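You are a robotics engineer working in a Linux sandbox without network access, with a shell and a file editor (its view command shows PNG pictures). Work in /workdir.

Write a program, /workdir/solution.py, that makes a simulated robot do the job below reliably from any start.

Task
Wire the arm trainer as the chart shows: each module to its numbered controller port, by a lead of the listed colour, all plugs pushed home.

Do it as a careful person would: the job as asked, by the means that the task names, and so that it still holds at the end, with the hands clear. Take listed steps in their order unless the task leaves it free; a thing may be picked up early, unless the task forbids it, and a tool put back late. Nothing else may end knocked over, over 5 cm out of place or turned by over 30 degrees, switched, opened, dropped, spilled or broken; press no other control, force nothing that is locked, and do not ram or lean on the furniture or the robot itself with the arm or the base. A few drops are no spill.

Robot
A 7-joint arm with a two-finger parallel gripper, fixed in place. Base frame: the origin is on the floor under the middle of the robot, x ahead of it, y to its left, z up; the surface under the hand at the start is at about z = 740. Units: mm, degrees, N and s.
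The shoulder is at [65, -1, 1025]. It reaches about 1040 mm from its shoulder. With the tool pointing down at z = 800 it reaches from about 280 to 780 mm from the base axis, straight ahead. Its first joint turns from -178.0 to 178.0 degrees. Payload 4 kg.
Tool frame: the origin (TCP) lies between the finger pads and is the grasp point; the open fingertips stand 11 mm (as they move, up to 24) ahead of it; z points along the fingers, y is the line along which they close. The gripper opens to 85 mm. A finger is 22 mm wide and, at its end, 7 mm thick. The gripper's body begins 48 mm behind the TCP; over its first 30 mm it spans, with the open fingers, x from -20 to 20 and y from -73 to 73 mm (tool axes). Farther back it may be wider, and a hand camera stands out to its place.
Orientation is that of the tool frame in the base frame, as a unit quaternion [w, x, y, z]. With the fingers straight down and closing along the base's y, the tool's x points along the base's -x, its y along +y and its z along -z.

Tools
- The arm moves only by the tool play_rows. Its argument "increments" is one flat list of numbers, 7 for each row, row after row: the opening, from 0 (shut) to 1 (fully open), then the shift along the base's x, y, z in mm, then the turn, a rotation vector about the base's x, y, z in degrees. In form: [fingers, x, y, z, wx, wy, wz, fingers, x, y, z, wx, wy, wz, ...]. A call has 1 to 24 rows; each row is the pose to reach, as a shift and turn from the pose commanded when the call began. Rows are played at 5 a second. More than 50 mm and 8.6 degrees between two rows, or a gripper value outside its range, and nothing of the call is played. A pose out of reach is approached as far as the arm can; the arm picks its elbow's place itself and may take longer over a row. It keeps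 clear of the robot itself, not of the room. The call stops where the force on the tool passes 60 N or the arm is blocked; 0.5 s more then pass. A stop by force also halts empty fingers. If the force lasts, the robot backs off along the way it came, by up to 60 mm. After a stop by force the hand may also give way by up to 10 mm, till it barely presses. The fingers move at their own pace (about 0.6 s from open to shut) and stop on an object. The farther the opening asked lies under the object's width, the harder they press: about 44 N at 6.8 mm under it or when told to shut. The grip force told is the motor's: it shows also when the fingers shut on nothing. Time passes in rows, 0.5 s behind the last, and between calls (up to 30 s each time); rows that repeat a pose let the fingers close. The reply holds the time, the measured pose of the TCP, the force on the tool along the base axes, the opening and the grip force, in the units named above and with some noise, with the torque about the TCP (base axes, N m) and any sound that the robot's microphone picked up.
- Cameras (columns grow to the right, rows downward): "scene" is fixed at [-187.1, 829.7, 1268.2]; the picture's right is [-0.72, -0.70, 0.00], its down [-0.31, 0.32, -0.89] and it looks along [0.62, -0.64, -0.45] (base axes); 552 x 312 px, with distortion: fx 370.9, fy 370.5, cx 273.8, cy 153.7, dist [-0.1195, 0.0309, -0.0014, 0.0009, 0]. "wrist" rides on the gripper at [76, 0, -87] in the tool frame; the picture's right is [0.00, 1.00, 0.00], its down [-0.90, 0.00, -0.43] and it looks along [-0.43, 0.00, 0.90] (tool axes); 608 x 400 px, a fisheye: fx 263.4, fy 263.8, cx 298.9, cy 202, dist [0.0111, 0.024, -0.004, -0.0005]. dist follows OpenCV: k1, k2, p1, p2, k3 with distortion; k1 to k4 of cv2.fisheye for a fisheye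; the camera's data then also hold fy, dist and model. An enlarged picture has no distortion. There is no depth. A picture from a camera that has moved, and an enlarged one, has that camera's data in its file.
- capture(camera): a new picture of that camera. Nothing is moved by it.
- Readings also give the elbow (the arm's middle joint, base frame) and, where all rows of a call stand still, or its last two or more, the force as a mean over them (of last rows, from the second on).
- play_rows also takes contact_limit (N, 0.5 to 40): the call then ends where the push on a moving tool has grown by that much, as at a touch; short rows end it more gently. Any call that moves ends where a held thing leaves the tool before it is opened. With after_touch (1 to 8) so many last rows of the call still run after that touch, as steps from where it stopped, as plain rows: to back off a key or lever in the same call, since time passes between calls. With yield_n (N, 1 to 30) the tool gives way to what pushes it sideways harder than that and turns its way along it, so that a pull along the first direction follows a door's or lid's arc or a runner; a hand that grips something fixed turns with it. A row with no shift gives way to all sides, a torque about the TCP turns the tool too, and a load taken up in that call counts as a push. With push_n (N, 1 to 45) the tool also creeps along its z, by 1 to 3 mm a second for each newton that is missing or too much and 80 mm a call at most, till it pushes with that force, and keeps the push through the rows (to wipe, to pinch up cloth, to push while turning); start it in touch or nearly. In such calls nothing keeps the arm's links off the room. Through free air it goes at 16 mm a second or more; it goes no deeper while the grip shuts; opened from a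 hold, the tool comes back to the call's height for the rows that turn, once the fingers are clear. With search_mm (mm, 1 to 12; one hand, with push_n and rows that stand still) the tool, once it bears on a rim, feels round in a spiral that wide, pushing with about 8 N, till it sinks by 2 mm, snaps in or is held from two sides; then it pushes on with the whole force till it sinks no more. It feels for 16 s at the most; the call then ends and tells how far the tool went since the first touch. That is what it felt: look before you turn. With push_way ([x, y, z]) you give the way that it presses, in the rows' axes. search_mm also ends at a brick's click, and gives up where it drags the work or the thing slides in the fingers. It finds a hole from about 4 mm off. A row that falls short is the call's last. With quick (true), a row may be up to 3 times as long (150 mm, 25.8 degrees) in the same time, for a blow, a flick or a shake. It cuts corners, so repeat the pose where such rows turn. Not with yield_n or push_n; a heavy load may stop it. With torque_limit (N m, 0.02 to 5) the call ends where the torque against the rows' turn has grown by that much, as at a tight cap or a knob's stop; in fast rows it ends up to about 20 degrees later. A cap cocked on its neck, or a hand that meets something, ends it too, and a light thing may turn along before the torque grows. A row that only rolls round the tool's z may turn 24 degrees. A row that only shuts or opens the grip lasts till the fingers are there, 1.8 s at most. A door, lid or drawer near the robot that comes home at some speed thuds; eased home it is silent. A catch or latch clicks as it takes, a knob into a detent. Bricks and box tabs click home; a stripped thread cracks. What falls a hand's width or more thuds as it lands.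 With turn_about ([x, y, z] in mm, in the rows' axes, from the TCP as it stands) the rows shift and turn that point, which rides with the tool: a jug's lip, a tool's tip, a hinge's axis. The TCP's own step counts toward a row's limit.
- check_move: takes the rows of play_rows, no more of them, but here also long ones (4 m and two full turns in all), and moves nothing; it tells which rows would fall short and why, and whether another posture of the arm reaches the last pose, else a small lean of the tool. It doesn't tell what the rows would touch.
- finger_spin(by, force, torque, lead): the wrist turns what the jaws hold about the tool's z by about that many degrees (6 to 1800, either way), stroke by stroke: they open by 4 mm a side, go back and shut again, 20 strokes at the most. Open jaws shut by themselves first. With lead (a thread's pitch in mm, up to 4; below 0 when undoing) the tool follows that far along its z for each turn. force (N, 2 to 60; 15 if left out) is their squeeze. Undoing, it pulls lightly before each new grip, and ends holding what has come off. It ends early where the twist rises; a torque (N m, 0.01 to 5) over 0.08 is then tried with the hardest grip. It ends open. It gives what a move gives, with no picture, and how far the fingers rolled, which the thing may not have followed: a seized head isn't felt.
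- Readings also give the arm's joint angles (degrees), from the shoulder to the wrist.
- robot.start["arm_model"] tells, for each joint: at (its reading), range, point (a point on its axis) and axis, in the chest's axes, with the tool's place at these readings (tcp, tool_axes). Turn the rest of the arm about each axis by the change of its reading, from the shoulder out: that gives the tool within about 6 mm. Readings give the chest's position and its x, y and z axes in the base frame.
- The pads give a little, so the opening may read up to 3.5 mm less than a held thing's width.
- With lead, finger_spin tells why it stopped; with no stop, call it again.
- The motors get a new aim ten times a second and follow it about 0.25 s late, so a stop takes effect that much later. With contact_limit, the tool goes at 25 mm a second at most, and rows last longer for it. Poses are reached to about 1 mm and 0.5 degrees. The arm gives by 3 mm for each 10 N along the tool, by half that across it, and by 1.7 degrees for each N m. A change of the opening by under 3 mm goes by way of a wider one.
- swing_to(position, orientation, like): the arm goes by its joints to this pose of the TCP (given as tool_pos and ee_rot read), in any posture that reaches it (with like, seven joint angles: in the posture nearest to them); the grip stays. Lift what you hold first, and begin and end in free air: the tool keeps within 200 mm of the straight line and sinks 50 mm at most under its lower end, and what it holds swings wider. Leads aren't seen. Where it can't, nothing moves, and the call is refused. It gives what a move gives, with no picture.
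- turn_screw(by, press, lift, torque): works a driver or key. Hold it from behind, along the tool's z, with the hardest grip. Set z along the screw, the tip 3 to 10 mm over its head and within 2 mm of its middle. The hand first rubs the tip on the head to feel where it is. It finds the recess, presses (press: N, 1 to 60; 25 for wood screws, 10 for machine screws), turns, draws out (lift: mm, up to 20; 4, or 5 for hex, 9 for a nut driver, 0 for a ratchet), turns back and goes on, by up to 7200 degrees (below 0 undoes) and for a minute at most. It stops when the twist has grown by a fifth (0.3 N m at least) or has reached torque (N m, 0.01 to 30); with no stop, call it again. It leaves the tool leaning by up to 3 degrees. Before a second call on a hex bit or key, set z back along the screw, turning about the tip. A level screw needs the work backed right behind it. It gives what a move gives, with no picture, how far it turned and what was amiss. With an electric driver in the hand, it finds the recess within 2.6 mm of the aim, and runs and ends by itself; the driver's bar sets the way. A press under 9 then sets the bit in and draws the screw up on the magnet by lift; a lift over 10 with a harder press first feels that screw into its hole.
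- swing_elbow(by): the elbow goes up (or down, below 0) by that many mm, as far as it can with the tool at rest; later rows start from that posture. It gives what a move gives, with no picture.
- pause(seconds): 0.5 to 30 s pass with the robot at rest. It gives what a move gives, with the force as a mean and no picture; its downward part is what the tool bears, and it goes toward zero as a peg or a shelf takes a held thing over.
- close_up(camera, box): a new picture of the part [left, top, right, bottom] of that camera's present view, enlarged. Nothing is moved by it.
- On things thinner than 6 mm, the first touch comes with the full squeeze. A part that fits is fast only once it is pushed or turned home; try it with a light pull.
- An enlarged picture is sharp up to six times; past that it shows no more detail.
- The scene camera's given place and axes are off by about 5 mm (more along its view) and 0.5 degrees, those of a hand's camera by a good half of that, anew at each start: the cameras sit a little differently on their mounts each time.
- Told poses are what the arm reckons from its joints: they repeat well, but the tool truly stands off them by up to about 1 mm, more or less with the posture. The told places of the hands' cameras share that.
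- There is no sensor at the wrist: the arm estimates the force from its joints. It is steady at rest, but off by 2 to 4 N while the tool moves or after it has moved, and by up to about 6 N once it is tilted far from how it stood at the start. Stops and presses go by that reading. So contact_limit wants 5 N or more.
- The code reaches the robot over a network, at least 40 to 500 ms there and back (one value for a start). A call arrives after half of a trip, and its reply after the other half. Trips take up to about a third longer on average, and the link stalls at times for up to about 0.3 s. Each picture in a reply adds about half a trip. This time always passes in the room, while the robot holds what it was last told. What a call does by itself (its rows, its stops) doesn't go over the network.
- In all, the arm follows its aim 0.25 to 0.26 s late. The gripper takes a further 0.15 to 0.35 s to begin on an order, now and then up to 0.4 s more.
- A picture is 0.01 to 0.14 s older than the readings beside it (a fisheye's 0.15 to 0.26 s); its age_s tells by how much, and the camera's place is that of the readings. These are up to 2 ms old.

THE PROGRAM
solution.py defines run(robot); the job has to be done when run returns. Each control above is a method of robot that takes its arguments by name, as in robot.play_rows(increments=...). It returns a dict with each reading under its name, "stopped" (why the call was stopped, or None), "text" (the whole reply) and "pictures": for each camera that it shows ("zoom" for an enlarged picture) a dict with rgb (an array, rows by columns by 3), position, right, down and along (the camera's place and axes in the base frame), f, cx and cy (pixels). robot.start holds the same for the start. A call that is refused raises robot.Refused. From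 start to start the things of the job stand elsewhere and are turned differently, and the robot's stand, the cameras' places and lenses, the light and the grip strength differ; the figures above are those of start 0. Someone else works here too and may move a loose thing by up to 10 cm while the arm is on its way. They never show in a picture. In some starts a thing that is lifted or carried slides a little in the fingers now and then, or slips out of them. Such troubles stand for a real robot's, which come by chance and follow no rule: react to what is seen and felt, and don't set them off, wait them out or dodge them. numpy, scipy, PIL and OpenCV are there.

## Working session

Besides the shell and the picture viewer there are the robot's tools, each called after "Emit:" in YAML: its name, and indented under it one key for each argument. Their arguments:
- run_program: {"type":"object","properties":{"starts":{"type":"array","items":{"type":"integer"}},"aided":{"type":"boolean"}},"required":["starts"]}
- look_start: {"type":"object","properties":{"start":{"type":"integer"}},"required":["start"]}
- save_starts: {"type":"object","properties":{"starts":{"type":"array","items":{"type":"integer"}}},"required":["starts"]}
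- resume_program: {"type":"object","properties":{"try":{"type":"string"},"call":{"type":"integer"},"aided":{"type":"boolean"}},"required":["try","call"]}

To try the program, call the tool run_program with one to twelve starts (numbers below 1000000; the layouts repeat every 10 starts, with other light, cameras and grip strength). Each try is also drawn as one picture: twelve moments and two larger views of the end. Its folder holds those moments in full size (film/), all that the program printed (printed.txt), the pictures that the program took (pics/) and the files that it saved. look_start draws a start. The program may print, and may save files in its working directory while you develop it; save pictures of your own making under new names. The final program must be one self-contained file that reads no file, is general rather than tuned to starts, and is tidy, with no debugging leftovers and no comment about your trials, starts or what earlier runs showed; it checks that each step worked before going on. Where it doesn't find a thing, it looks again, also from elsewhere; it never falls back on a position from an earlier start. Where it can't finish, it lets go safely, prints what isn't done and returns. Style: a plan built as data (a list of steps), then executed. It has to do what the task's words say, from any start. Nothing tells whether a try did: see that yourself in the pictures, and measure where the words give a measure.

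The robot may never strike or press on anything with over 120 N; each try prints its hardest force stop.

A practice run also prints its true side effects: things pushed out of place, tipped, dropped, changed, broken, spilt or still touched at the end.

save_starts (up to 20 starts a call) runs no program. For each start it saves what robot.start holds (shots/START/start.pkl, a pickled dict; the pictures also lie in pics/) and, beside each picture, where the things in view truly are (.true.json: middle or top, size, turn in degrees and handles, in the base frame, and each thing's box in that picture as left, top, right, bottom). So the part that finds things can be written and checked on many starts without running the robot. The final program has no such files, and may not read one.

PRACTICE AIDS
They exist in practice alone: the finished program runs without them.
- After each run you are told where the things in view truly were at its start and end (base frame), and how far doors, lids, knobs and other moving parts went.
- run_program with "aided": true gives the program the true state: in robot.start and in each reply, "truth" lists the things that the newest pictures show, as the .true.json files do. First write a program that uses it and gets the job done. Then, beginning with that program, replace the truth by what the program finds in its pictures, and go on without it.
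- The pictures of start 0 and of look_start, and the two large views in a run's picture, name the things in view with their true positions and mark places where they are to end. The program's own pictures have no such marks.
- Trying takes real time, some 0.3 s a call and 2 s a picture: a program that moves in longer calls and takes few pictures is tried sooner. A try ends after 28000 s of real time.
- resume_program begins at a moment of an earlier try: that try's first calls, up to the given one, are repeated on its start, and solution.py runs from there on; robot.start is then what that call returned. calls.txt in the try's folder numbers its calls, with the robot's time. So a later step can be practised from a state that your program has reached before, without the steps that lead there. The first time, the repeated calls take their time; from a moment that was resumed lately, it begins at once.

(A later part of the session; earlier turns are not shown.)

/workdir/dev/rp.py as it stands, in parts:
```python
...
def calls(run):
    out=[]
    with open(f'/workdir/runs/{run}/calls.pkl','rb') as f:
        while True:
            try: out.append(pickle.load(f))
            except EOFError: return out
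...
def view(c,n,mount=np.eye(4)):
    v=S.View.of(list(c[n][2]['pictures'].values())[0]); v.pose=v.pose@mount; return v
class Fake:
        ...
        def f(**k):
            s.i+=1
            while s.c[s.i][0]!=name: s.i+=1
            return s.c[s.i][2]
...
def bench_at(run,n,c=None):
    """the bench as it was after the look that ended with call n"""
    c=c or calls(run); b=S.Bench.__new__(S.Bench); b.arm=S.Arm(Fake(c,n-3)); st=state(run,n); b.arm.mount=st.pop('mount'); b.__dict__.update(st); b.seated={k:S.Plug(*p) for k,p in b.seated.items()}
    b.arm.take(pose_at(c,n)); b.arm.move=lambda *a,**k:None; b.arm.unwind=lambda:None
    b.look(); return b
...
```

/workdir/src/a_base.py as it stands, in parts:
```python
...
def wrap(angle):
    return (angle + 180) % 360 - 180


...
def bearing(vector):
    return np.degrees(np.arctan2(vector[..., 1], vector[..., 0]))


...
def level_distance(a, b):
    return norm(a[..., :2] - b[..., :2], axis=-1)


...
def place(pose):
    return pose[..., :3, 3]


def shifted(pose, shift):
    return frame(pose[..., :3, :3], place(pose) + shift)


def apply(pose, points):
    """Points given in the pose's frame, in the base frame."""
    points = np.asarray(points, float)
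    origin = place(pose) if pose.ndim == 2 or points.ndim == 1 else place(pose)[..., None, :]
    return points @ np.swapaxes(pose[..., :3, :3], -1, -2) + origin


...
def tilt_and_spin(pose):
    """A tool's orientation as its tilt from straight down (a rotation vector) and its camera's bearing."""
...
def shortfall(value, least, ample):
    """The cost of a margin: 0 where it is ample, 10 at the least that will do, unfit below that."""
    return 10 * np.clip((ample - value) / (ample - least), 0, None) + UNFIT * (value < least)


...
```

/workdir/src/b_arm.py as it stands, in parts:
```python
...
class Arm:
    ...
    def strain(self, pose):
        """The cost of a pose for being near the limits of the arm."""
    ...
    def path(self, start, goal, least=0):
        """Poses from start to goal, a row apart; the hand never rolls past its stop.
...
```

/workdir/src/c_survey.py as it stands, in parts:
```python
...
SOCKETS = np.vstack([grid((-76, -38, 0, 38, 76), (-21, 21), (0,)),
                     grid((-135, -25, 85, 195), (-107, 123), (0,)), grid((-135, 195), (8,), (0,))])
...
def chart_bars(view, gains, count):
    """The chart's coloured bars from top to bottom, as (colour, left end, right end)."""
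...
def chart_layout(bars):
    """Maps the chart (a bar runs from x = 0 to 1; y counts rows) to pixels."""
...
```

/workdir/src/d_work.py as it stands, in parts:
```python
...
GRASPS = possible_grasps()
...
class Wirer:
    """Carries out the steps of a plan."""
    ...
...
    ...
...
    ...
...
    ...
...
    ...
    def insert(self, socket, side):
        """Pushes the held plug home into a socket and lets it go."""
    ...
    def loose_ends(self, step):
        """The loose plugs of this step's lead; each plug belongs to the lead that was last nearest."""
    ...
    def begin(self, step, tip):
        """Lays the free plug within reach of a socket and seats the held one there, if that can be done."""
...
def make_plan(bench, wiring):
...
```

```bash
                                  grid((0,), (-25, -12, 0, 12, 25, 35), skews),
                                  grid((180,), (-25, -12, 0, 12, 25, 35, 45, 55), skews)]).T
    upright = (side == 0) & (lean >= 45)
    axes = attitude(side + skew, lean)
    back = np.where(upright, 5.0, 0.0)          # the pads bear on the rear half of the body
    ahead = np.where(upright, 13.2 - PAD * np.cos(np.radians(lean)), 10 * np.sin(np.radians(lean)))
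    tips = (heading(side + skew) * ahead[:, None] - np.outer(back, [1, 0, 0])
            + np.outer(PAD * abs(np.sin(np.radians(lean))) + 1 - BODY[2], UP))
    cost = np.where(upright, (lean - 56) ** 2 / 20, 55 + abs(lean) / 10 + side / 20) + skew ** 2 / 70
    return Grasps(frame(axes, tips - FINGERTIP * axes[..., 2]), AJAR + 0.35 * abs(skew), cost, upright)


GRASPS = possible_grasps()
OUTLINE = np.vstack([grid((-12, -4, 4, 12), (-6, 6), (3,)), [BOOT, 0.7 * TIP, TIP]])     # points of a plug
CAMERA_BLOCK = np.array([82.0, 0.0, -95.0])     # in the tool frame


def peek_pose(tool):
    """Where the hand stands, a little back from a grasp, to have a close look at the plug."""
    tilt, spin = tilt_and_spin(tool)
    axes = turn(tilt * 40 / np.maximum(norm(tilt, axis=-1, keepdims=True), 40)) @ attitude(spin, 0)
    return frame(axes, apply(tool, FINGERTIP * UP) - (FINGERTIP + 70) * axes[..., 2] + 10 * UP)


def standing(hole, side):
    """A plug with its tip at the hole and the face that lay on top toward the bearing `side`."""
    return frame(euler("ZY", side, 90), hole + TIP[0] * UP)


def drawn_length(plug, way):
    """How far along a way a held plug's cable reaches when it is drawn out by a plug's weight."""
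    return CABLE - 2 * BEND * (1 - np.sqrt(np.clip(1 - plug[..., :3, 0] @ way, 0, 2) / 2))[..., None]


class Wirer:
    """Carries out the steps of a plan."""

    def __init__(self, arm, bench, plan):
        self.arm, self.bench = arm, bench
        self.ends = {step: np.array(step.ends) for step in plan}    # where its plugs were last; loose ones first
        self.colour = self.grip = None      # of the held plug; grip is its pose in the tool
        self.tether = None                  # where the other end of the held lead is
        self.tools = {}                     # socket: the tool's pose, on the deck, that seated its plug
        self.tried = []                     # where grasps have failed
        self.patience = 40                  # setbacks that may yet be borne

    # ------------------------------------------------------------------------ room to move

    def clearance(self, tool, opening=AJAR):
        """How high the fingers' ends, and the rest of the hand, stay over what is under them."""
        pads, rest = (apply(tool, points) for points in hand_points(opening))
        return ((pads[..., 2] - self.bench.solid.at(pads)).min(-1),
                (rest[..., 2] - self.bench.widened.at(rest)).min(-1))

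    def crowding(self, tool, opening=AJAR):
        pads, rest = self.clearance(tool, opening)
        return shortfall(pads, -1.5, 0.5) + shortfall(rest, 2, 16)

    def burden(self, tool, opening=AJAR):
        """The cost of a pose, to the arm and for want of room."""
        return self.arm.strain(tool) + self.crowding(tool, opening)

    def travel(self, goal, rise):
        """Goes up, over and down to a pose, high enough to clear everything."""
        for height in range(rise, rise + 200, 20):
            over = shifted(goal, height * UP)
            up = shifted(self.arm.pose, max(0, over[2, 3] - self.arm.pose[2, 3]) * UP)
            pads, rest = self.clearance(self.arm.path(up, over))
            if pads.min() > 35 and rest.min() > 22:
                break
        self.arm.move(up, over, goal)

    def rise_clear(self):
        """Raises the open hand out from among the cables; if one has caught on it, backs out from under that."""
        arm = self.arm
        start, back = arm.pose, unit(-arm.pose[:3, 0] * [1, 1, 0])
        for swerve in (0, 0, 50, -50, 100):
            if not arm.feel(max(self.bench.deck[2, 3] + 190 - arm.pose[2, 3], 5) * UP, step=5):
                return
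            dbg("HOOKED", place(arm.pose), arm.reply["force"])  #D
            low = frame(start[:3, :3], [*place(arm.pose)[:2], max(start[2, 3] + 15, arm.pose[2, 3] - 60)])
            arm.move(low)
            arm.feel(euler("Z", swerve) @ (60 * back), step=5)
        raise Trouble("a cable has caught on the hand")

    def map_room(self, lead):
        """Maps how far the ground round each place is level and bare but for this lead, and where cables arch."""
        bench = self.bench
        clutter, arches = np.zeros((2, *bench.top.rgb.shape[:2]), np.uint8)
        for colour, mask in bench.masks.items():
            mask, strands = morph(mask, cv2.MORPH_OPEN, 1), bench.strands[colour]
            others = mask & ~np.isin(strands, [plug.strand for plug in lead if plug.colour == colour])
            clutter |= others
            arches |= others & np.isin(strands, [bench.strand_at(colour, apply(bench.deck, place(plug.pose)))
                                                 for plug in bench.seated.values() if plug.colour == colour])
        self.arch_gaps = cv2.distanceTransform(1 - arches, cv2.DIST_L2, 5) / bench.top.scale(place(bench.deck))
        heights = bench.solid.heights
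        cells = bench.solid.corner + Relief.STEP * np.dstack(np.indices(heights.shape)[::-1])
        points = np.dstack([cells, heights])
        bare = ((bench.top.sample(points, morph(clutter, cv2.MORPH_DILATE, 2)) == 0)
                & (morph(heights, cv2.MORPH_GRADIENT, 1) == 0)
                & (heights == bench.ground.heights) & (heights > TABLE_Z))
        self.room = Relief.STEP * cv2.distanceTransform(bare.astype(np.uint8), cv2.DIST_L2, 5)
        points = points[::6, ::6][self.room[::6, ::6] > 8]
        self.spots = frame(euler("Z", np.arange(0, 360, 15)), points[:, None] + BODY[2] * UP).reshape(-1, 4, 4)

    def want_of_room(self, spots, ample):
        points = apply(spots, np.outer((-24, -8, 8, 20), AHEAD))
        return 3 * shortfall(self.bench.solid.at(points, self.room).min(-1), 6, ample)

    def best_spot(self, cost, by_hand):
        """The index of the spot that costs least, with the grasp from behind that is to follow, and that cost.

        by_hand: the held plug is put there, else the hanging one.
        """
        if not len(cost):
            raise Trouble("there is no room to lay a plug")
        cost = cost + self.want_of_room(self.spots, 24 if by_hand else 38)
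        keep = np.argsort(cost)[:3000]
        straight = np.flatnonzero(GRASPS.upright & (GRASPS.opening == AJAR))[1::2]
        cost = cost[keep] + np.minimum(UNFIT / 2, (self.burden(self.spots[keep, None] @ GRASPS.tool[straight])
                                                   + GRASPS.cost[straight]).min(1))
        if by_hand:
            cost += self.burden(self.spots[keep] @ inv(self.grip))
        return keep[cost.argmin()], cost.min()

    def find_spot(self, anchor, by_hand=False):
        """The best pose for a plug whose cable comes from an anchor, and its cost; slack would push it about."""
        bend = apply(self.spots, 2.5 * BOOT)
        route = 2.5 * norm(BOOT) + level_distance(bend, anchor)
        slant = wrap(bearing(bend - anchor) - bearing(self.spots[:, :3, 0]))
        index, cost = self.best_spot(shortfall(-route, -252, -238) + (0.4 if by_hand else 1)
                                     * ((np.maximum(230 - route, 0) / 22) ** 2 + (slant / 20) ** 2), by_hand)
        return self.spots[index], cost

    def find_lane(self):
        """Poses for the held plug and the hanging one, between which the lead lies about straight."""
        angle, length = grid(range(-40, 41, 10), (200, 235, 265, 290)).T
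        tails = frame(euler("Z", 180 + angle), length[:, None] * heading(180 + angle))
        room = self.bench.solid.at(apply(self.spots, place(tails)), self.room)
        between = self.bench.solid.at(apply(self.spots, place(tails) / 2), self.room)
        cost = 2 * shortfall(room, 6, 36) + 4 * (between < 6) + (angle / 15) ** 2 + ((290 - length) / 28) ** 2
        index, total = self.best_spot(cost.min(1), by_hand=True)
        tail = self.spots[index] @ tails[cost[index].argmin()]
        tail[2, 3] = self.bench.solid.at(place(tail)) + BODY[2]
        dbg("lane", total)  #D
        return self.spots[index], tail

    # ------------------------------------------------------------------------ picking up and laying down

    def grasp_costs(self, plug, pose):
        """The cost of each way to grip a plug that lies at this pose."""
        tools = pose @ GRASPS.tool
        cost = (GRASPS.cost + 0.3 * self.burden(self.arm.within_reach(peek_pose(tools)))
                + [self.burden(tool, opening) for tool, opening in zip(tools, GRASPS.opening)])
        others = np.reshape([apply(other.pose, OUTLINE) for other in self.bench.loose if other is not plug], (-1, 3))
        x, y, z = np.moveaxis(apply(inv(tools), others), -1, 0)
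        width = GRASPS.opening[:, None] / 2 + 8 + np.clip(FINGERTIP - z - 3, 0, 7)
        cost += 70 * ((abs(x) < PAD + 2) & (abs(y) < width) & (z < FINGERTIP + 2)).any(1)
        return cost + sum(25 * (norm(place(tools) - point, axis=1) < 8) for point in self.tried)

    def grasp_cost(self, plug):
        return self.grasp_costs(plug, plug.pose).min() + 200 * max(0, 0.85 - plug.agreement)

    def look_closely(self, plug):
        """A picture of a lying plug, and its pose; it may be propped up, or lie higher than it seemed."""
        middle = place(plug.pose)
        view = self.arm.photo(middle + grid((-34, 34), (-34, 34), (0,)))
        clues = Clues(view, self.bench.gains, middle)
        flat = np.diag([3, 3, 0]), (0, 0, 8)
        free = np.array([2.5 * AHEAD, 2.5 * ASIDE, 8 * unit(middle - place(self.bench.top.pose))]), (22, 15, 10)
        pose, agreement = clues.confirm(plug.pose, plug.colour, flat, free)
        if agreement < 0.9:
            pose, agreement = max((pose, agreement), clues.confirm(plug.pose @ REVERSED, plug.colour, flat, free),
                                  key=lambda fit: fit[1])
        if agreement < 0.7:
            raise Trouble(f"the {plug.colour} plug isn't where it was")
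        lowest = min(self.bench.ground.at(place(pose)) + BODY[2], middle[2])
        middle = view.on_level(view.project(place(pose)), max(pose[2, 3], lowest))
        return view, frame(euler("ZY", bearing(pose[:3, 0]), -np.degrees(np.arcsin(pose[2, 0]))), middle)

    def cable_at(self, view, plug_pose, points):
        """Which of the points have a cable in front of them in a picture of a plug."""
        colours = sum(colour_masks(view.rgb, self.bench.gains).values())
        cables = view.cover(morph(colours, cv2.MORPH_OPEN, view.scale(place(plug_pose))), plug_pose, BODY + 1.5, 0)
        return view.sample(points, cables) > 0

    def pick(self, plug):
        """Grips a plug and lifts it a little; tells whether it can be stood upright in this grip."""
        arm = self.arm
        choice = self.grasp_costs(plug, plug.pose).argmin()
        arm.asked = GRASPS.opening[choice]
        self.travel(peek_pose(plug.pose @ GRASPS.tool[choice]), 40)
        view, pose = self.look_closely(plug)
        costs = self.grasp_costs(plug, pose)
        costs[choice] -= 3
        changed, choice = costs.argmin() != choice, costs.argmin()
        tool, opening = pose @ GRASPS.tool[choice], GRASPS.opening[choice]
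        dbg("pick", plug.colour, apply(inv(self.bench.deck), place(pose)), "head", wrap(bearing(pose[:3, 0]) - bearing(self.bench.deck[:3, 0])), "grasp", choice, costs[choice], arm.strain(tool), *self.clearance(tool, opening), "pitch", -np.degrees(np.arcsin(pose[2, 0])))  #D
        if self.burden(tool, opening) >= UNFIT:
            raise Trouble(f"the fingers can't get at the {plug.colour} plug")
        self.tried.append(place(tool))
        footprint = apply(tool, raster((-PAD - 2, PAD + 2, -opening / 2 - 8, opening / 2 + 8), 1) + FINGERTIP * UP)
        footprint[..., 2] = pose[2, 3] - 4
        over_cable = self.cable_at(view, pose, footprint).sum() > 12
        if over_cable: dbg("OVER CABLE", int(self.cable_at(view, pose, footprint).sum()))  #D
        tool = shifted(tool, 3.4 * over_cable * UP)
        arm.asked = opening
        if changed:
            self.travel(shifted(tool, 16 * UP), 40)
        else:
            arm.move(shifted(tool, 35 * UP), shifted(tool, 16 * UP))
        if arm.feel(place(tool) - place(arm.pose), step=4):
            arm.nudge(1.5 * UP)
        if arm.pose[2, 3] - tool[2, 3] > 6:
            raise Trouble("the fingers landed on something")
        self.close_on(plug.colour, pose)
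        if GRASPS.upright[choice] and not self.check_grip(self.photo_of_held(), 1.5):
            raise Trouble(f"the {plug.colour} plug isn't made out in the fingers")
        arm.move(shifted(arm.pose, 60 * UP))
        self.tried.pop()
        return GRASPS.upright[choice]

    def close_on(self, colour, pose):
        """Shuts the fingers on a plug, gently at first; if they catch a cable too, once more a little higher."""
        arm, opening, width = self.arm, self.arm.asked, 2 * BODY[1]
        arm.fingers(width + 1.5)
        if arm.reply["opening"] > width + 2.7:
            dbg("OPENING", arm.reply["opening"])  #D
            arm.fingers(opening)
            arm.nudge(3 * UP)
            arm.fingers(width + 1.5)
        if arm.reply["opening"] <= width + 2.7:
            arm.fingers(0)
        if abs(arm.reply["opening"] - width) > 1.5:
            dbg("OPENING", arm.reply["opening"])  #D
            raise Trouble("the fingers didn't close on the plug alone")
        grip = inv(arm.pose) @ pose
        pin, side = unit(grip[:3, 0] * [1, 0, 1]), np.sign(grip[1, 1]) * ASIDE      # the pads have squared it
        self.grip = frame(np.column_stack([pin, side, np.cross(pin, side)]), place(grip) * [1, 0, 1])
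        self.colour = colour

    def photo_of_held(self):
        """A picture of the held plug and of what lies just ahead of its pin."""
        return self.arm.photo(apply(self.arm.pose @ self.grip, grid((-28, 64), (-26, 26), (-12, 12))))

    def check_grip(self, view, doubt):
        """Finds how the plug sits in the fingers, since it may slide or turn; tells whether it was made out."""
        pose = self.arm.pose @ self.grip
        axes = pose[:3, :3].T
        pose, agreement = Clues(view, self.bench.gains, place(pose)).confirm(
            pose, self.colour, (axes * [[doubt], [0.7], [0.3]], (0.7, 0.5 * doubt, 0.5)),
            (axes * [[4], [0.7], [3]], (0.7, 13, 0.5)))
        if agreement > 0.6:
            self.grip = inv(self.arm.pose) @ pose
        dbg("held tip", apply(self.grip, TIP), "angle", np.degrees(np.arctan2(self.grip[0, 0], self.grip[2, 0])), agreement)  #D
        dbg_grip(self)  #D
        return agreement > 0.6

    def hanging(self, axes, tip):
        """The tool's poses with these axes at which the lead's free plug hangs with its tip at a point."""
        plug = frame(axes) @ self.grip
        aside = BEND * np.sqrt(2 * np.clip(1 - plug[..., 2:3, 0], 0, 2)) * unit(np.cross(UP, plug[..., :3, 1]))
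        return frame(axes, tip + (drawn_length(plug, -UP) + norm(TIP - BOOT)) * UP - aside - apply(plug, BOOT))

    def drawing(self, axes, spot):
        """The tool's poses with these axes at which the lead has just drawn its free plug to a spot."""
        plug, way = frame(axes) @ self.grip, unit(spot[:3, 0] - 0.7 * UP)
        return frame(axes, apply(spot, BOOT) - (drawn_length(plug, way) - 6) * way - apply(plug, BOOT))

    def handiest(self, poses, like):
        """Of several series of poses (in columns), the one that the arm does best with its hand about as in `like`."""
        near = self.arm.within_reach(poses)
        cost = ((self.arm.strain(near) + norm(place(near) - place(poses), axis=-1)).max(0) + self.crowding(near[-1])
                + norm(turn_between(like, poses[0]), axis=-1) / 8)
        return near[:, cost.argmin()]

    def lay(self, tip_now, spot, then):
        """Lifts the lead till its other plug hangs free, and lays that one down at the spot.

        then is the tool's next pose; the less the hand turns till then, the better the plug stays put.
        """
        arm, ahead = self.arm, spot[:3, 0]
        dbg("lay at", apply(inv(self.bench.deck), place(spot)), "head", wrap(bearing(spot[:3, 0]) - bearing(self.bench.deck[:3, 0])))  #D
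        tip = apply(spot, TIP) - BODY[2] * UP + 12 * ahead
        high = self.bench.widened.at(np.linspace(tip_now, tip, 60)).max() + 45
        high += 45 * (high > self.bench.deck[2, 3] + 45 + PLUG_HEIGHT - 1)       # cables arch over seated plugs
        axes = np.concatenate([[arm.pose[:3, :3], then[:3, :3]],
                               attitude(*grid(np.arange(0, 360, 10), (-35, -15, 0, 15, 30, 45, 60)).T)])
        slack, lifted = self.handiest(np.array([self.hanging(axes, point) for point in (
            tip_now - 45 * UP, [*tip_now[:2], high])]), arm.pose)
        arm.move(slack)
        arm.move(lifted, least=10)
        above = tip + 12 * (ahead + UP)
        over, low, leaning, laid = self.handiest(np.array([*(self.hanging(axes, point) for point in (
            [*above[:2], high], above, tip - 18 * ahead - 14 * UP)), self.drawing(axes, spot)]), then)
        dbg("lay turn", norm(turn_between(laid, then)), "high", high)  #D
        arm.glide(over)
        arm.move(low, least=6)
        arm.move(leaning, laid, least=7)
        self.tether = place(spot)

    def put_down(self, spot):
        """Puts the held plug down at the spot."""
        tool = spot @ inv(self.grip)
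        dbg("put at", apply(inv(self.bench.deck), place(spot)), "head", wrap(bearing(spot[:3, 0]) - bearing(self.bench.deck[:3, 0])))  #D
        self.travel(shifted(tool, 14 * UP), 50)
        self.arm.feel(-13 * UP, step=4)
        self.arm.fingers(AJAR)
        self.grip = None
        self.arm.move(shifted(self.arm.pose, 130 * UP))

    # ------------------------------------------------------------------------ plugging in

    def over(self, point, side, height):
        """The tool's pose that holds the plug upright with its tip so high over a point."""
        return standing(point + height * UP, side) @ inv(self.grip)

    def best_side(self, socket, other_end):
        """The bearing from which the hand best brings the plug to a socket, and its cost.

        The cable leaves on the far side. The camera comes low, where it could catch on any cable.
        """
        hole, sides = self.bench.socket(socket), np.arange(0, 360, 10)
        seated = self.over(hole, sides, -PIN)
        astray = abs(wrap(sides - bearing(hole - other_end)))
        column = apply(seated, CAMERA_BLOCK)[:, None] + np.outer((0, 20, 40, 60), UP)
        snags = np.clip(1 - self.bench.top.sample(column, self.arch_gaps) / 40, 0, 1).mean(1)
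        cost = (np.maximum(self.burden(seated), self.arm.strain(shifted(seated, 80 * UP)))
                + (astray / 30) ** 2 + np.clip(astray - 100, 0, 40) + 40 * snags)
        dbg2("side", socket, wrap(sides[cost.argmin()] - bearing(self.bench.deck[:3, 0])), "astray", astray[cost.argmin()], "snags", snags[cost.argmin()], "cost", cost.min())  #D
        return sides[cost.argmin()], cost.min()

    def arch_to(self, goal):
        """Takes the held plug to above a pose, all the way so high that its lead stays clear of the others."""
        poses = self.arm.path(self.arm.pose, goal)
        boots = apply(poses @ self.grip, BOOT) - self.tether - PLUG_HEIGHT * UP
        span = norm(boots[:, :2], axis=1)
        leash = np.clip(max(span[0], span[-1] + 15), 170, 205)
        rise = np.sqrt(np.maximum(leash ** 2 - span ** 2, 55 ** 2)) - boots[:, 2]
        self.arm.move(*shifted(poses, np.maximum(rise, 22 - self.clearance(poses)[1])[:, None] * UP))

    def depth(self, hole):
        return hole[2] - apply(self.arm.pose @ self.grip, TIP)[2]

    def sweep_clear(self, view, hole, side):
        """Pushes a cable that lies at the hole aside with the pin; tells whether there was one."""
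        points = hole + 2 * UP + raster((-10, 10, -10, 10), 0.5)
        covered = points[self.cable_at(view, self.arm.pose @ self.grip, points) & (level_distance(points, hole) < 10)]
        if len(covered) < 40:
            return False
        middle = covered.mean(0)
        away = np.linalg.svd(covered - middle, full_matrices=False)[2][1]
        away *= np.sign(away @ (middle - hole) + 1e-6)
        start = hole + away * (away @ (middle - hole) - 8)
        dbg("SWEEP", len(covered), euler("Z", side).T @ (middle - hole), euler("Z", side).T @ away)  #D
        self.arm.move(self.over(start, side, 14), self.over(start, side, 5))
        self.arm.feel(-3.7 * UP)
        self.arm.feel(hole + 24 * away - start, step=4, limit=5)
        self.arm.feel(-8 * away, step=4, limit=8)
        self.arm.move(shifted(self.arm.pose, 13 * UP), self.over(hole, side, 14))
        return True

    def sight_hole(self, view, hole):
        """Where the hole is as this picture has it, if its ring shows."""
        sunk = hole - RING_DEPTH * UP
        for ring in find_rings(view, frame(origin=sunk), (-18, 18, -18, 18), 0.6)[:1]:
            ray = unit(ring - place(view.pose))
            dbg("ring", (ring - sunk), "ray", ring + ray * (ray @ (sunk - ring)) - sunk)  #D
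            return hole + (ring + ray * (ray @ (sunk - ring)) - sunk) * [1, 1, 0]
        dbg("NO RING")  #D
        return hole

    def insert(self, socket, side):
        """Pushes the held plug home into a socket and lets it go."""
        arm, bench = self.arm, self.bench
        hole, blocked = bench.socket(socket), False
        offsets = [(0, 0), (2.3, 0), (-2.3, 0), (0, 2.3), (0, -2.3), (4.4, 0), (-4.4, 0)]
        dbg("insert", socket, SOCKETS[socket], "side", wrap(side - bearing(bench.deck[:3, 0])))  #D
        self.travel(self.over(hole, side, 14), 30)
        for _ in range(8):
            view = self.photo_of_held()
            if blocked and self.sweep_clear(view, hole, side):
                view = self.photo_of_held()
            self.check_grip(view, 0.7)
            if self.burden(self.over(hole, side, -PIN)) >= UNFIT:
                raise Trouble("the plug has slid too far in the fingers")
            aim = self.sight_hole(view, hole) + euler("Z", side) @ [*offsets[0], 0]
            arm.move(self.over(aim, side, 11), self.over(aim, side, 3.5))
            arm.feel(-15 * UP, step=1.5)
            entered = self.depth(hole) > 4.5
            blocked = entered or self.depth(hole) < -1.5
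            dbg("depth", self.depth(hole), "offset", offsets[0], "off", euler("Z", side).T @ (apply(arm.pose @ self.grip, TIP) - aim))  #D
            if entered and self.push_home(hole):
                dbg("home", euler("Z", side).T @ (apply(arm.pose @ self.grip, TIP) - aim), "from hole", euler("Z", side).T @ (apply(arm.pose @ self.grip, TIP) - hole))  #D
                bench.seated[socket] = Plug(self.colour, inv(bench.deck) @ standing(hole - PIN * UP, side))
                self.tools[socket] = inv(bench.deck) @ arm.pose
                arm.fingers(AJAR)
                self.grip = None
                arm.move(shifted(arm.pose, -45 * arm.pose[:3, 2]))
                self.rise_clear()
                return
            if not blocked:
                offsets.append(offsets.pop(0))
            self.draw_out(hole)
            arm.move(self.over(hole, side, 14))
        raise Trouble("the plug doesn't go in")

    def push_home(self, hole):
        """Pushes the entered plug on till it snaps in; the arm is left bearing nothing."""
        aimed, snapped = self.depth(hole), False
        for target in (PIN + 5, PIN + 8, PIN + 11):     # the arm gives way, so these set the force
            before = self.depth(hole)
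            snapped = "snap" in self.arm.nudge((aimed - target) * UP, 4)["text"]
            aimed = target
            dbg("push", snapped, self.depth(hole), self.arm.reply["force"])  #D
            if snapped or self.depth(hole) < min(before + 1, PIN - 5):
                break
        self.arm.nudge((aimed - self.depth(hole)) * UP, 2)
        return snapped

    def draw_out(self, hole):
        """Draws the held plug straight up till its pin is free."""
        for _ in range(3):
            if self.depth(hole) > -3:
                self.arm.feel((self.depth(hole) + 6) * UP, step=3, limit=25)
        if self.depth(hole) > -1:
            raise Trouble("the plug sticks in the socket")

    def unplug(self, socket):
        """Takes a seated plug out again, gripping it as it was put in."""
        arm, bench = self.arm, self.bench
        tool, plug = bench.deck @ self.tools[socket], bench.seated[socket]
        dbg("UNPLUG", socket)  #D
        arm.asked = AJAR
        self.travel(shifted(tool, -45 * tool[:3, 2]), 90)
        arm.move(shifted(tool, -25 * tool[:3, 2]))
        if arm.feel(place(tool) - place(arm.pose), step=4):
            raise Trouble("the fingers landed on something")
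        self.close_on(plug.colour, bench.deck @ plug.pose)
        self.draw_out(bench.socket(socket))
        del bench.seated[socket]
        bench.map_relief()
        self.tether = bench.socket(socket)
        arm.move(shifted(arm.pose, 50 * UP))
        self.check_grip(self.photo_of_held(), 1.5)

    # ------------------------------------------------------------------------ one lead

    def open_sockets(self, step):
        return [socket for socket in step.sockets if socket not in self.bench.seated]

    def loose_ends(self, step):
        """The loose plugs of this step's lead; each plug belongs to the lead that was last nearest."""
        plugs = [plug for plug in self.bench.loose if plug.colour == step.colour]
        wanted = [(other, k) for other in self.ends if other.colour == step.colour
                  for k in range(len(self.open_sockets(other)))]
        doubt = np.reshape([np.sqrt(level_distance(place(plug.pose), self.ends[other][k]))
                            + 60 * max(0, 0.85 - plug.agreement) for other, k in wanted for plug in plugs],
                           (len(wanted), len(plugs)))
        found = []
        for row, column in zip(*linear_sum_assignment(doubt)):
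            other, k = wanted[row]
            self.ends[other][k] = place(plugs[column].pose)
            found += [plugs[column]] * (other == step)
        return found

    def advance(self, step, afresh):
        """Does the next thing for a lead: seats one of its plugs, or lays it where that can be done.

        afresh: a plug that is already seated is taken out, to lift the lead from where it can't be got at.
        """
        bench = self.bench
        anchor = next((socket for socket in step.sockets if socket in bench.seated), None)
        lead = sorted(self.loose_ends(step), key=self.grasp_cost)
        self.map_room(lead)
        if anchor is not None and (afresh or lead and self.grasp_cost(lead[0]) >= UNFIT):
            self.unplug(anchor)
            anchor, upright, mates = None, True, lead
        elif lead:
            mates = lead[1:]
            self.tether = place(lead[-1].pose) if anchor is None else bench.socket(anchor)
            upright = self.pick(lead[0])
        else:
            raise Trouble(f"no {step.colour} plug is to be seen")
        if anchor is not None:
            self.finish(step, upright)
        else:
            tip = apply(mates[0].pose, 0.6 * TIP) if mates else self.tether
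            if not (upright and self.begin(step, tip)):
                self.lay_out(step, tip)

    def begin(self, step, tip):
        """Lays the free plug within reach of a socket and seats the held one there, if that can be done."""
        options = []
        for first, second in (step.sockets, step.sockets[::-1]):
            spot, laying = self.find_spot(self.bench.socket(first))
            side, seating = self.best_side(first, place(spot))
            later = self.best_side(second, self.bench.socket(first))[1]
            dbg("option", SOCKETS[first], "spot", apply(inv(self.bench.deck), place(spot)), laying, "seating", seating, later)  #D
            if seating < UNFIT:
                options.append((laying + 0.5 * (seating + later), first, spot, side))
        if not options:
            return False
        _, socket, spot, side = min(options, key=lambda option: option[0])
        self.ends[step][:] = place(spot), self.bench.socket(socket)
        self.lay(tip, spot, self.over(self.bench.socket(socket), side, 0))
        self.insert(socket, side)
        return True

    def finish(self, step, upright):
        """Seats the lead's second plug, or else puts it where it can be gripped for that."""
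        socket, = self.open_sockets(step)
        side, cost = self.best_side(socket, self.tether)
        if upright and cost < UNFIT:
            self.ends[step][0] = self.bench.socket(socket)
            self.arch_to(self.over(self.bench.socket(socket), side, 14))
            self.insert(socket, side)
        else:
            spot, _ = self.find_spot(self.tether, by_hand=True)
            self.ends[step][0] = place(spot)
            self.put_down(spot)

    def lay_out(self, step, tip):
        """Lays the whole lead down so that the held plug can be gripped anew from behind."""
        head, tail = self.find_lane()
        self.ends[step][:] = place(tail), place(head)
        self.lay(tip, tail, head @ inv(self.grip))
        self.put_down(head)

    def let_go(self):
        """Frees the hand after trouble and raises it; a plug that it holds is put down first."""
        arm = self.arm
        if self.grip is not None and arm.holds():
            try:
                if arm.feel(30 * UP, step=5, limit=10):
                    raise Trouble("the lead is caught")
                self.put_down(self.find_spot(self.tether, by_hand=True)[0])
            except Trouble as trouble:
                dbg("TROUBLE in letting go", trouble)  #D
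                for _ in range(4):
                    drop = min(self.clearance(arm.pose))
                    if drop < 12 or arm.feel(min(drop - 8, 110) * -UP, step=5):
                        break
        self.grip = None
        arm.fingers(AJAR)
        self.rise_clear()

    def connect(self, step):
        """Works at a step till both of its plugs are seen to sit, or it has gone wrong too often."""
        setbacks = 0
        for _ in range(12):
            if not self.open_sockets(step) or self.patience <= 0:
                return
            try:
                self.advance(step, afresh=setbacks % 4 == 3)
                setbacks += setbacks % 4 == 3
                self.bench.look()
            except Trouble as trouble:
                dbg_trouble(self, trouble)  #D
                setbacks += 1
                self.patience -= 1
                with suppress(Trouble):
                    self.let_go()
                with suppress(Trouble):
                    self.bench.look((0, 0, -130, 130)[setbacks % 4])


# ---------------------------------------------------------------------------- the plan

Step = namedtuple("Step", "title colour sockets ends")
Lead = namedtuple("Lead", "awkward colour ends points")


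def find_leads(bench):
    """The leads on the mat; first those with a plug that can be gripped from behind as it lies."""
    plugs, leads = sorted(bench.loose, key=lambda plug: -plug.agreement), []
    while plugs and plugs[0].agreement > 0.78:
        first = plugs.pop(0)
        gaps = [norm(place(plug.pose) - place(first.pose)) if plug.colour == first.colour else np.inf for plug in plugs]
        poses = np.array([first.pose, (plugs.pop(np.argmin(gaps)) if min(gaps, default=np.inf) < CABLE else first).pose])
        awkward = bench.arm.strain(poses[:, None] @ GRASPS.tool[GRASPS.upright]).min() >= UNFIT
        leads.append(Lead(awkward, first.colour, tuple(map(tuple, place(poses))),
                          apply(inv(bench.deck) @ poses, np.outer(range(-150, 30, 20), AHEAD)).reshape(-1, 3)))
    return sorted(leads, key=lambda lead: lead.awkward)


def make_plan(bench, wiring):
    """One step for each row of the chart, with a lead for it, in an order that leaves room for the later ones."""
    leads = find_leads(bench)
    leads += [Lead(True, colour, (tuple(place(bench.deck)),) * 2, np.zeros((1, 3))) for colour, *_ in wiring]
    ends = SOCKETS[[sockets for _, *sockets in wiring]]

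    # A lead hinders a later one by lying over its sockets, or by taking up the controller's top,
    # where the spare plug of a connection far from the mat has to be laid.
    runs = np.linspace(ends[:, 0], ends[:, 1], 30, axis=1)
    gaps = norm(runs[:, None, :, None] - ends[None, :, None], axis=-1).min((2, 3))
    inner = np.clip((PLATE[1] - abs(ends[..., 0]).max(1) - 100) / 100, 0, 1)
    hindrance = np.exp(-(gaps / 25) ** 2) + inner

    # Other spare plugs are laid on the mat, where leads must have made room.
    spots = (ends[:, :, None] + 230 * heading(np.arange(0, 360, 5))).reshape(len(ends), -1, 3)
    on_mat = (abs(abs(spots[..., 0]) - 345) < 65) & (abs(spots[..., 1]) < MAT[3] - 30)
    room = [np.array([cdist(points[usable], lead.points).min(1) for lead in leads])
            for points, usable in zip(spots, on_mat)]

    @lru_cache(None)
    def order(rows, left):
        """The least cost of doing these rows with the leads that are left, and the pairs of both in turn."""
        options = []
        for row in rows:
            lead = min(k for k in left if leads[k].colour == wiring[row][0])
            cramped = 1 - min(room[row][list(left - {lead})].min(0, initial=70).max(initial=0) / 70, 1)
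            cost, rest = order(rows - {row}, left - {lead})
            cost += hindrance[row, list(rows - {row})].sum() + 3 * cramped + 0.1 * len(rows) * leads[lead].awkward
            options.append((cost, ((row, lead), *rest)))
        return min(options, default=(0, ()))

    return [Step(f"row {row + 1} of the chart ({leads[k].colour} lead)", leads[k].colour, wiring[row][1:], leads[k].ends)
            for row, k in order(frozenset(range(len(wiring))), frozenset(range(len(leads))))[1]]


def run(robot):
    arm = Arm(robot)
    try:
        bench = Bench(arm)
        wiring = bench.read_wiring()
        bench.look()
    except Trouble as trouble:
        print(f"Not done: nothing is wired, since {trouble}.")
        return
    plan = make_plan(bench, wiring)
    wirer = Wirer(arm, bench, plan)
    for step in 3 * plan:           # what failed, or came loose later, is taken up again
        if wirer.open_sockets(step): dbg("STEP", step.title, SOCKETS[list(step.sockets)], apply(inv(bench.deck), step.ends).round())  #D
        wirer.connect(step)
    for step in plan:
        if wirer.open_sockets(step):
            print(f"Not done: {step.title}.")
E
python - <<'E'
p='/workdir/src/hook.py'; t=open(p).read()
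i=t.index('def dbg_truth'); j=t.index('def dbg_grip')
t=t[:i]+'''_LIMIT = [7]
def dbg_trouble(w, trouble):
    dbg("TROUBLE", trouble); _N[1] += 1
    if _N[1] >= _LIMIT[0] or _time.time() - _T0 > 5400: w.patience = 0; dbg("ABORT")
'''+t[j:]
t=t.replace('("home", "deck", "layout", "ports", "modules", "seated", "gains", "marks")','("home", "deck", "seated", "gains", "marks")')
open(p,'w').write(t)
E
python build.py && cat > dev/t.py <<'E'
import sys,time; sys.path.insert(0,'/workdir/dev')
from rp import *
S.dbg=lambda *a: print('   ',*map(S._fmt,a)) if a[0] in ('calibrate','likeness','lane') else None
S.dbg2=lambda *a:None; S.dbg_top=lambda b:None
for s in range(21,29):
    run=f'012_start{s}'; c=calls(run)
    arm=S.Arm(Fake(c)); home=S.find_mat(c[0][2]['pictures'].values())
    k=[n for n in range(1,14) if c[n][0]=='close_up']; views=[view(c,n) for n in k]
    t=time.time(); m,deck=S.calibrate(views,home,20); st=state(run,25); m,deck=S.calibrate(views,st['home'],0)
    p=arm.aimed(S.apply(deck,[0,190,0]),460,S.bearing(deck[:3,1]),58)
    print(s,'chart shift',norm(S.place(arm.within_reach(p))-S.place(p)).round(),[ (arm.strain(arm.aimed(S.apply(deck,a*S.AHEAD)-80*S.heading(sd+S.bearing(deck[:3,0])),300,sd+S.bearing(deck[:3,0]),25))).round() for a,sd in ((-70,160),(-70,20),(130,20),(130,130),(30,140),(30,40))],round(time.time()-t,1))
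E
python dev/t.py
```

```text
1666 lines
    calibrate 112 112 20 rms 0.20 mount [0.48, -0.98, 0.37] [0.01, -0.35, -0.25] deck [541.56, 259.35, 780.54] -44.22
    calibrate 112 112 20 rms 0.25 mount [0.27, -1.59, 1.34] [-0.11, -0.33, -0.16] deck [541.56, 259.32, 779.3] -44.31
21 chart shift 0.0 [np.float64(0.0), np.float64(0.0), np.float64(0.0), np.float64(0.0), np.float64(0.0), np.float64(1.0)] 5.9
    calibrate 114 114 20 rms 0.42 mount [-2.51, 0.23, 4.63] [0.23, 0.34, -0.73] deck [585.37, 224.73, 782.1] -42.07
    calibrate 114 114 20 rms 0.54 mount [-2.67, -1.35, 7.43] [-0.09, 0.38, -0.81] deck [585.29, 224.63, 778.6] -42.03
22 chart shift 0.0 [np.float64(0.0), np.float64(0.0), np.float64(0.0), np.float64(0.0), np.float64(0.0), np.float64(0.0)] 6.1
    calibrate 112 112 20 rms 0.20 mount [3.65, 2.28, -5.98] [0.17, 0.07, 0.45] deck [598.81, 192.46, 780.53] -44.70
    calibrate 112 112 20 rms 0.21 mount [3.66, 2.01, -5.55] [0.11, 0.08, 0.43] deck [598.81, 192.47, 780.0] -44.69
23 chart shift 0.0 [np.float64(0.0), np.float64(0.0), np.float64(0.0), np.float64(0.0), np.float64(0.0), np.float64(0.0)] 5.5
    calibrate 114 114 20 rms 0.10 mount [-1.24, 2.39, 1.53] [-0.24, 0.38, 0.08] deck [584.16, 167.61, 780.61] -44.80
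    calibrate 114 114 20 rms 0.10 mount [-1.29, 2.18, 1.84] [-0.28, 0.38, 0.1] deck [584.15, 167.6, 780.2] -44.83
24 chart shift 0.0 [np.float64(0.0), np.float64(0.0), np.float64(0.0), np.float64(0.0), np.float64(0.0), np.float64(2.0)] 6.3
    calibrate 116 116 20 rms 0.16 mount [1.93, -1.63, 1.4] [0.12, -0.3, -0.18] deck [540.03, 188.56, 779.66] -44.46
    calibrate 116 116 20 rms 0.18 mount [2.01, -1.19, 0.84] [0.21, -0.31, -0.22] deck [540.04, 188.58, 780.4] -44.42
25 chart shift 0.0 [np.float64(0.0), np.float64(0.0), np.float64(0.0), np.float64(0.0), np.float64(0.0), np.float64(4.0)] 5.4
    calibrate 120 120 20 rms 0.09 mount [3.15, -4.41, -2.57] [0.07, -0.19, 0.03] deck [615.12, 177.81, 779.77] -44.36
    calibrate 120 120 20 rms 0.09 mount [3.13, -4.24, -2.82] [0.1, -0.19, 0.04] deck [615.12, 177.81, 780.1] -44.37
26 chart shift 0.0 [np.float64(0.0), np.float64(0.0), np.float64(0.0), np.float64(0.0), np.float64(0.0), np.float64(0.0)] 5.9
    calibrate 111 111 20 rms 0.29 mount [1.16, 3.55, -3.16] [0.34, 0.1, -0.25] deck [613.61, 190.85, 780.97] -44.16
    calibrate 111 111 20 rms 0.31 mount [0.74, 2.83, -2.29] [0.2, 0.13, -0.05] deck [613.62, 190.82, 779.8] -44.35
27 chart shift 0.0 [np.float64(0.0), np.float64(0.0), np.float64(0.0), np.float64(0.0), np.float64(0.0), np.float64(0.0)] 5.0
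    calibrate 115 115 20 rms 0.33 mount [-0.89, -1.9, 1.36] [-0.1, -0.01, 0.45] deck [543.96, 196.88, 780.59] -43.86
    calibrate 115 115 20 rms 0.33 mount [-0.83, -1.71, 1.12] [-0.06, -0.01, 0.42] deck [543.97, 196.88, 780.9] -43.83
28 chart shift 0.0 [np.float64(0.0), np.float64(0.0), np.float64(0.0), np.float64(0.0), np.float64(0.0), np.float64(3.0)] 5.0
```

```bash
cd /workdir && cat > dev/t.py <<'E'
import sys,time; sys.path.insert(0,'/workdir/dev')
from rp import *
S.dbg=lambda *a: print('   ',*map(S._fmt,a)) if a[0] in ('option','lane','chart') else None
S.dbg2=lambda *a:None; S.dbg_top=lambda b:None
def sock(u,v): return int(norm(S.SOCKETS[:,:2]-[u,v],axis=1).argmin())
W=[('orange',sock(-76,21),sock(-25,123)),('green',sock(-38,21),sock(-135,-107)),('orange',sock(0,21),sock(-135,123)),('yellow',sock(38,21),sock(195,123)),('yellow',sock(76,21),sock(85,123)),('red',sock(-76,-21),sock(85,-107)),('blue',sock(-38,-21),sock(-135,8)),('green',sock(0,-21),sock(-25,-107)),('blue',sock(38,-21),sock(195,8)),('red',sock(76,-21),sock(195,-107))]
if __name__=='__main__':
  for s in (21,24,26,28):
    run=f'012_start{s}'; c=calls(run)
    n=min(int(f[3:7]) for f in os.listdir(f'/workdir/runs/{run}') if f.startswith('top'))
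    b=bench_at(run,n,c)
    k=[i for i in range(n+1,n+5) if c[i][0]=='close_up'][:2]
    bars=S.chart_bars(view(c,k[0]),b.gains,10); S.chart_layout(bars); print([x[0][0] for x in bars])
    t=time.time(); plan=S.make_plan(b,W); print(s,[(p.title[4:6],*S.apply(inv(b.deck),p.ends[0])[:2].round().astype(int).tolist()) for p in plan],round(time.time()-t,1))
    w=S.Wirer(b.arm,b,plan)
    step=plan[0]; lead=sorted(w.loose_ends(step),key=w.grasp_cost); w.map_room(lead)
    ch=w.grasp_costs(lead[0],lead[0].pose).argmin(); w.grip=inv(S.GRASPS.tool[ch]); b.arm.pose=S.shifted(lead[0].pose@S.GRASPS.tool[ch],60*S.UP)
    def mv(*g,least=0):
        for x in g: print('      move',S.apply(inv(b.deck),S.place(x)).round(),S.wrap(S.tilt_and_spin(x)[1]-S.bearing(b.deck[:3,0])).round(),norm(S.tilt_and_spin(x)[0]).round(),b.arm.strain(x).round(),len(b.arm.path(b.arm.pose,x,least))); b.arm.pose=x
    b.arm.move=mv; w.insert=lambda *a:None
    t=time.time(); w.begin(step,S.apply(lead[1].pose,0.6*S.TIP)); print(time.time()-t)
    t=time.time(); print([ (S.apply(inv(b.deck),S.place(x)).round(),S.wrap(S.bearing(x[:3,0])-S.bearing(b.deck[:3,0])).round()) for x in w.find_lane()],time.time()-t)
E
python dev/t.py; cp dev/t.py dev/plan_test.py
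```

```text
['o', 'g', 'o', 'y', 'y', 'r', 'b', 'g', 'b', 'r']
21 [('8 ', -281, -92), ('6 ', -281, 20), ('1 ', -281, 54), ('7 ', -281, 166), ('2 ', 275, 92), ('3 ', 275, 164), ('5 ', -281, -165), ('10', 275, -164), ('4 ', 275, -53), ('9 ', 275, 19)] 0.2
    option [0.0, -21.0, 0.0] spot [-134.21, 98.33, 6.0] 43.35 seating 0.02 13.08
    option [-25.0, -107.0, 0.0] spot [34.12, 10.77, 6.0] 26.41 seating 11.59 4.04
      move [-228.  -76.  264.] 24.0 45.0 0.0 5
      move [-228.  -76.  405.] 24.0 45.0 0.0 10
      move [-108.  -37.  382.] 100.0 40.0 0.0 23
      move [ 24.   6. 357.] -176.0 35.0 0.0 23
      move [ 24.   6. 297.] -176.0 35.0 0.0 6
      move [ -6.   6. 271.] -176.0 35.0 0.0 7
      move [-213.   13.  148.] -176.0 35.0 0.0 10
0.13630151748657227
    lane 2.62
[(array([-8.,  3.,  6.]), np.float64(-1.0)), (array([-259.,  -84.,  -24.]), np.float64(-161.0))] 0.14036011695861816
['o', 'g', 'o', 'y', 'y', 'r', 'b', 'g', 'b', 'r']
24 [('8 ', -276, -53), ('6 ', -275, 19), ('1 ', -276, 91), ('7 ', -276, 163), ('2 ', 275, 92), ('3 ', 276, 126), ('5 ', -276, -163), ('10', 276, -162), ('4 ', 276, -52), ('9 ', 275, 20)] 0.1
    option [0.0, -21.0, 0.0] spot [-135.47, 96.58, 6.0] 50.24 seating 0.02 14.61
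    option [-25.0, -107.0, 0.0] spot [33.98, 11.21, 6.0] 26.18 seating 12.92 2.89
      move [-229.  -83.  269.] 15.0 60.0 0.0 5
      move [-229.  -83.  410.] 15.0 60.0 3.0 10
      move [-103.  -33.  383.] 95.0 47.0 0.0 23
      move [ 24.  17. 357.] 175.0 35.0 0.0 23
      move [ 24.  17. 297.] 175.0 35.0 0.0 6
      move [ -6.  17. 271.] 175.0 35.0 0.0 7
      move [-213.   14.  148.] 175.0 35.0 0.0 10
0.10124659538269043
    lane 2.62
[(array([-8., 20.,  6.]), np.float64(-0.0)), (array([-258.,  -70.,  -24.]), np.float64(-160.0))] 0.10000252723693848
['o', 'g', 'o', 'y', 'y', 'r', 'b', 'g', 'b', 'r']
26 [('8 ', -276, -53), ('6 ', -276, 19), ('1 ', -276, 91), ('7 ', -276, 163), ('2 ', 275, 91), ('3 ', 275, 125), ('5 ', -276, -163), ('10', 275, -163), ('4 ', 275, -91), ('9 ', 275, 19)] 0.1
    option [0.0, -21.0, 0.0] spot [-134.62, 97.76, 6.0] 43.35 seating 0.02 16.79
    option [-25.0, -107.0, 0.0] spot [34.07, 10.91, 6.0] 26.33 seating 19.94 4.07
      move [-229.  -83.  269.] 14.0 60.0 0.0 5
      move [-229.  -83.  410.] 14.0 60.0 1.0 10
      move [-59. -65. 383.] -26.0 32.0 7.0 23
      move [110. -46. 357.] -66.0 35.0 0.0 23
      move [110. -46. 297.] -66.0 35.0 0.0 6
      move [ 80. -46. 271.] -66.0 35.0 0.0 7
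      move [-188.   -2.  148.] -66.0 35.0 1.0 13
0.1253209114074707
    lane 3.16
[(array([-8., 20.,  6.]), np.float64(-1.0)), (array([-258.,  -68.,  -24.]), np.float64(-161.0))] 0.12105226516723633
['o', 'g', 'o', 'y', 'y', 'r', 'b', 'g', 'b', 'r']
28 [('8 ', -273, -91), ('6 ', -273, 18), ('1 ', -273, 90), ('7 ', -273, 161), ('2 ', 273, 90), ('3 ', 273, 162), ('5 ', -273, -162), ('10', 274, -162), ('4 ', 274, -53), ('9 ', 273, 19)] 0.1
    option [0.0, -21.0, 0.0] spot [-134.14, 98.42, 6.0] 43.34 seating 0.02 13.09
    option [-25.0, -107.0, 0.0] spot [34.13, 10.75, 6.0] 26.42 seating 11.59 2.81
      move [-228.  -78.  269.] 24.0 60.0 0.0 5
      move [-228.  -78.  410.] 24.0 60.0 3.0 10
      move [-102.  -36.  383.] 104.0 47.0 3.0 23
      move [ 24.   6. 357.] -176.0 35.0 0.0 23
      move [ 24.   6. 297.] -176.0 35.0 0.0 6
      move [ -6.   6. 271.] -176.0 35.0 0.0 7
      move [-213.   13.  148.] -176.0 35.0 0.0 10
0.12710857391357422
    lane 2.62
[(array([-8., 20.,  6.]), np.float64(-1.0)), (array([-259.,  -67.,  -24.]), np.float64(-161.0))] 0.12119793891906738
```

```bash
cd /workdir && cat > dev/ed.py <<'E'
def sub(path, old, new):
    path='/workdir/src/'+path; t=open(path).read(); assert t.count(old)==1,(path,old,t.count(old)); open(path,'w').write(t.replace(old,new))
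def between(path, a, b, new):
    path='/workdir/src/'+path; t=open(path).read(); i=t.index(a); j=t.index(b,i) if b else len(t); open(path,'w').write(t[:i]+new+t[j:])
A,B,C,D='a_base.py','b_arm.py','c_survey.py','d_work.py'
E
cd dev && python - <<'E'
from ed import *
sub(D,'''        index, cost = self.best_spot(shortfall(-route, -252, -238) + (0.4 if by_hand else 1)
                                     * ((np.maximum(230 - route, 0) / 22) ** 2 + (slant / 20) ** 2), by_hand)''','''        slack = np.maximum(228 - level_distance(place(self.spots), anchor), 0)
        index, cost = self.best_spot(shortfall(-route, -252, -238)
                                     + (0.4 if by_hand else 1) * ((slack / 22) ** 2 + (slant / 20) ** 2), by_hand)''')
sub(D,'''        index, total = self.best_spot(cost.min(1), by_hand=True)''','''        on_trainer = self.spots[:, 2, 3] > self.bench.deck[2, 3]
        index, total = self.best_spot(cost.min(1) + 15 * on_trainer, by_hand=True)''')
E
cd .. && python build.py && python dev/plan_test.py | grep option
```

```text
1668 lines
    option [0.0, -21.0, 0.0] spot [-134.21, 98.33, 6.0] 45.19 seating 0.02 13.08
    option [-25.0, -107.0, 0.0] spot [42.47, 2.15, 6.0] 32.10 seating 10.95 4.04
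    option [0.0, -21.0, 0.0] spot [85.15, 95.91, 6.0] 51.85 seating 0.94 14.61
    option [-25.0, -107.0, 0.0] spot [59.41, 2.65, 6.0] 32.38 seating 11.37 2.89
    option [0.0, -21.0, 0.0] spot [-134.62, 97.76, 6.0] 45.19 seating 0.02 16.79
    option [-25.0, -107.0, 0.0] spot [-32.81, 96.56, 6.0] 30.81 seating 13.47 4.07
    option [0.0, -21.0, 0.0] spot [-134.14, 98.42, 6.0] 45.18 seating 0.02 13.09
    option [-25.0, -107.0, 0.0] spot [42.47, 2.12, 6.0] 33.49 seating 10.95 2.81
```

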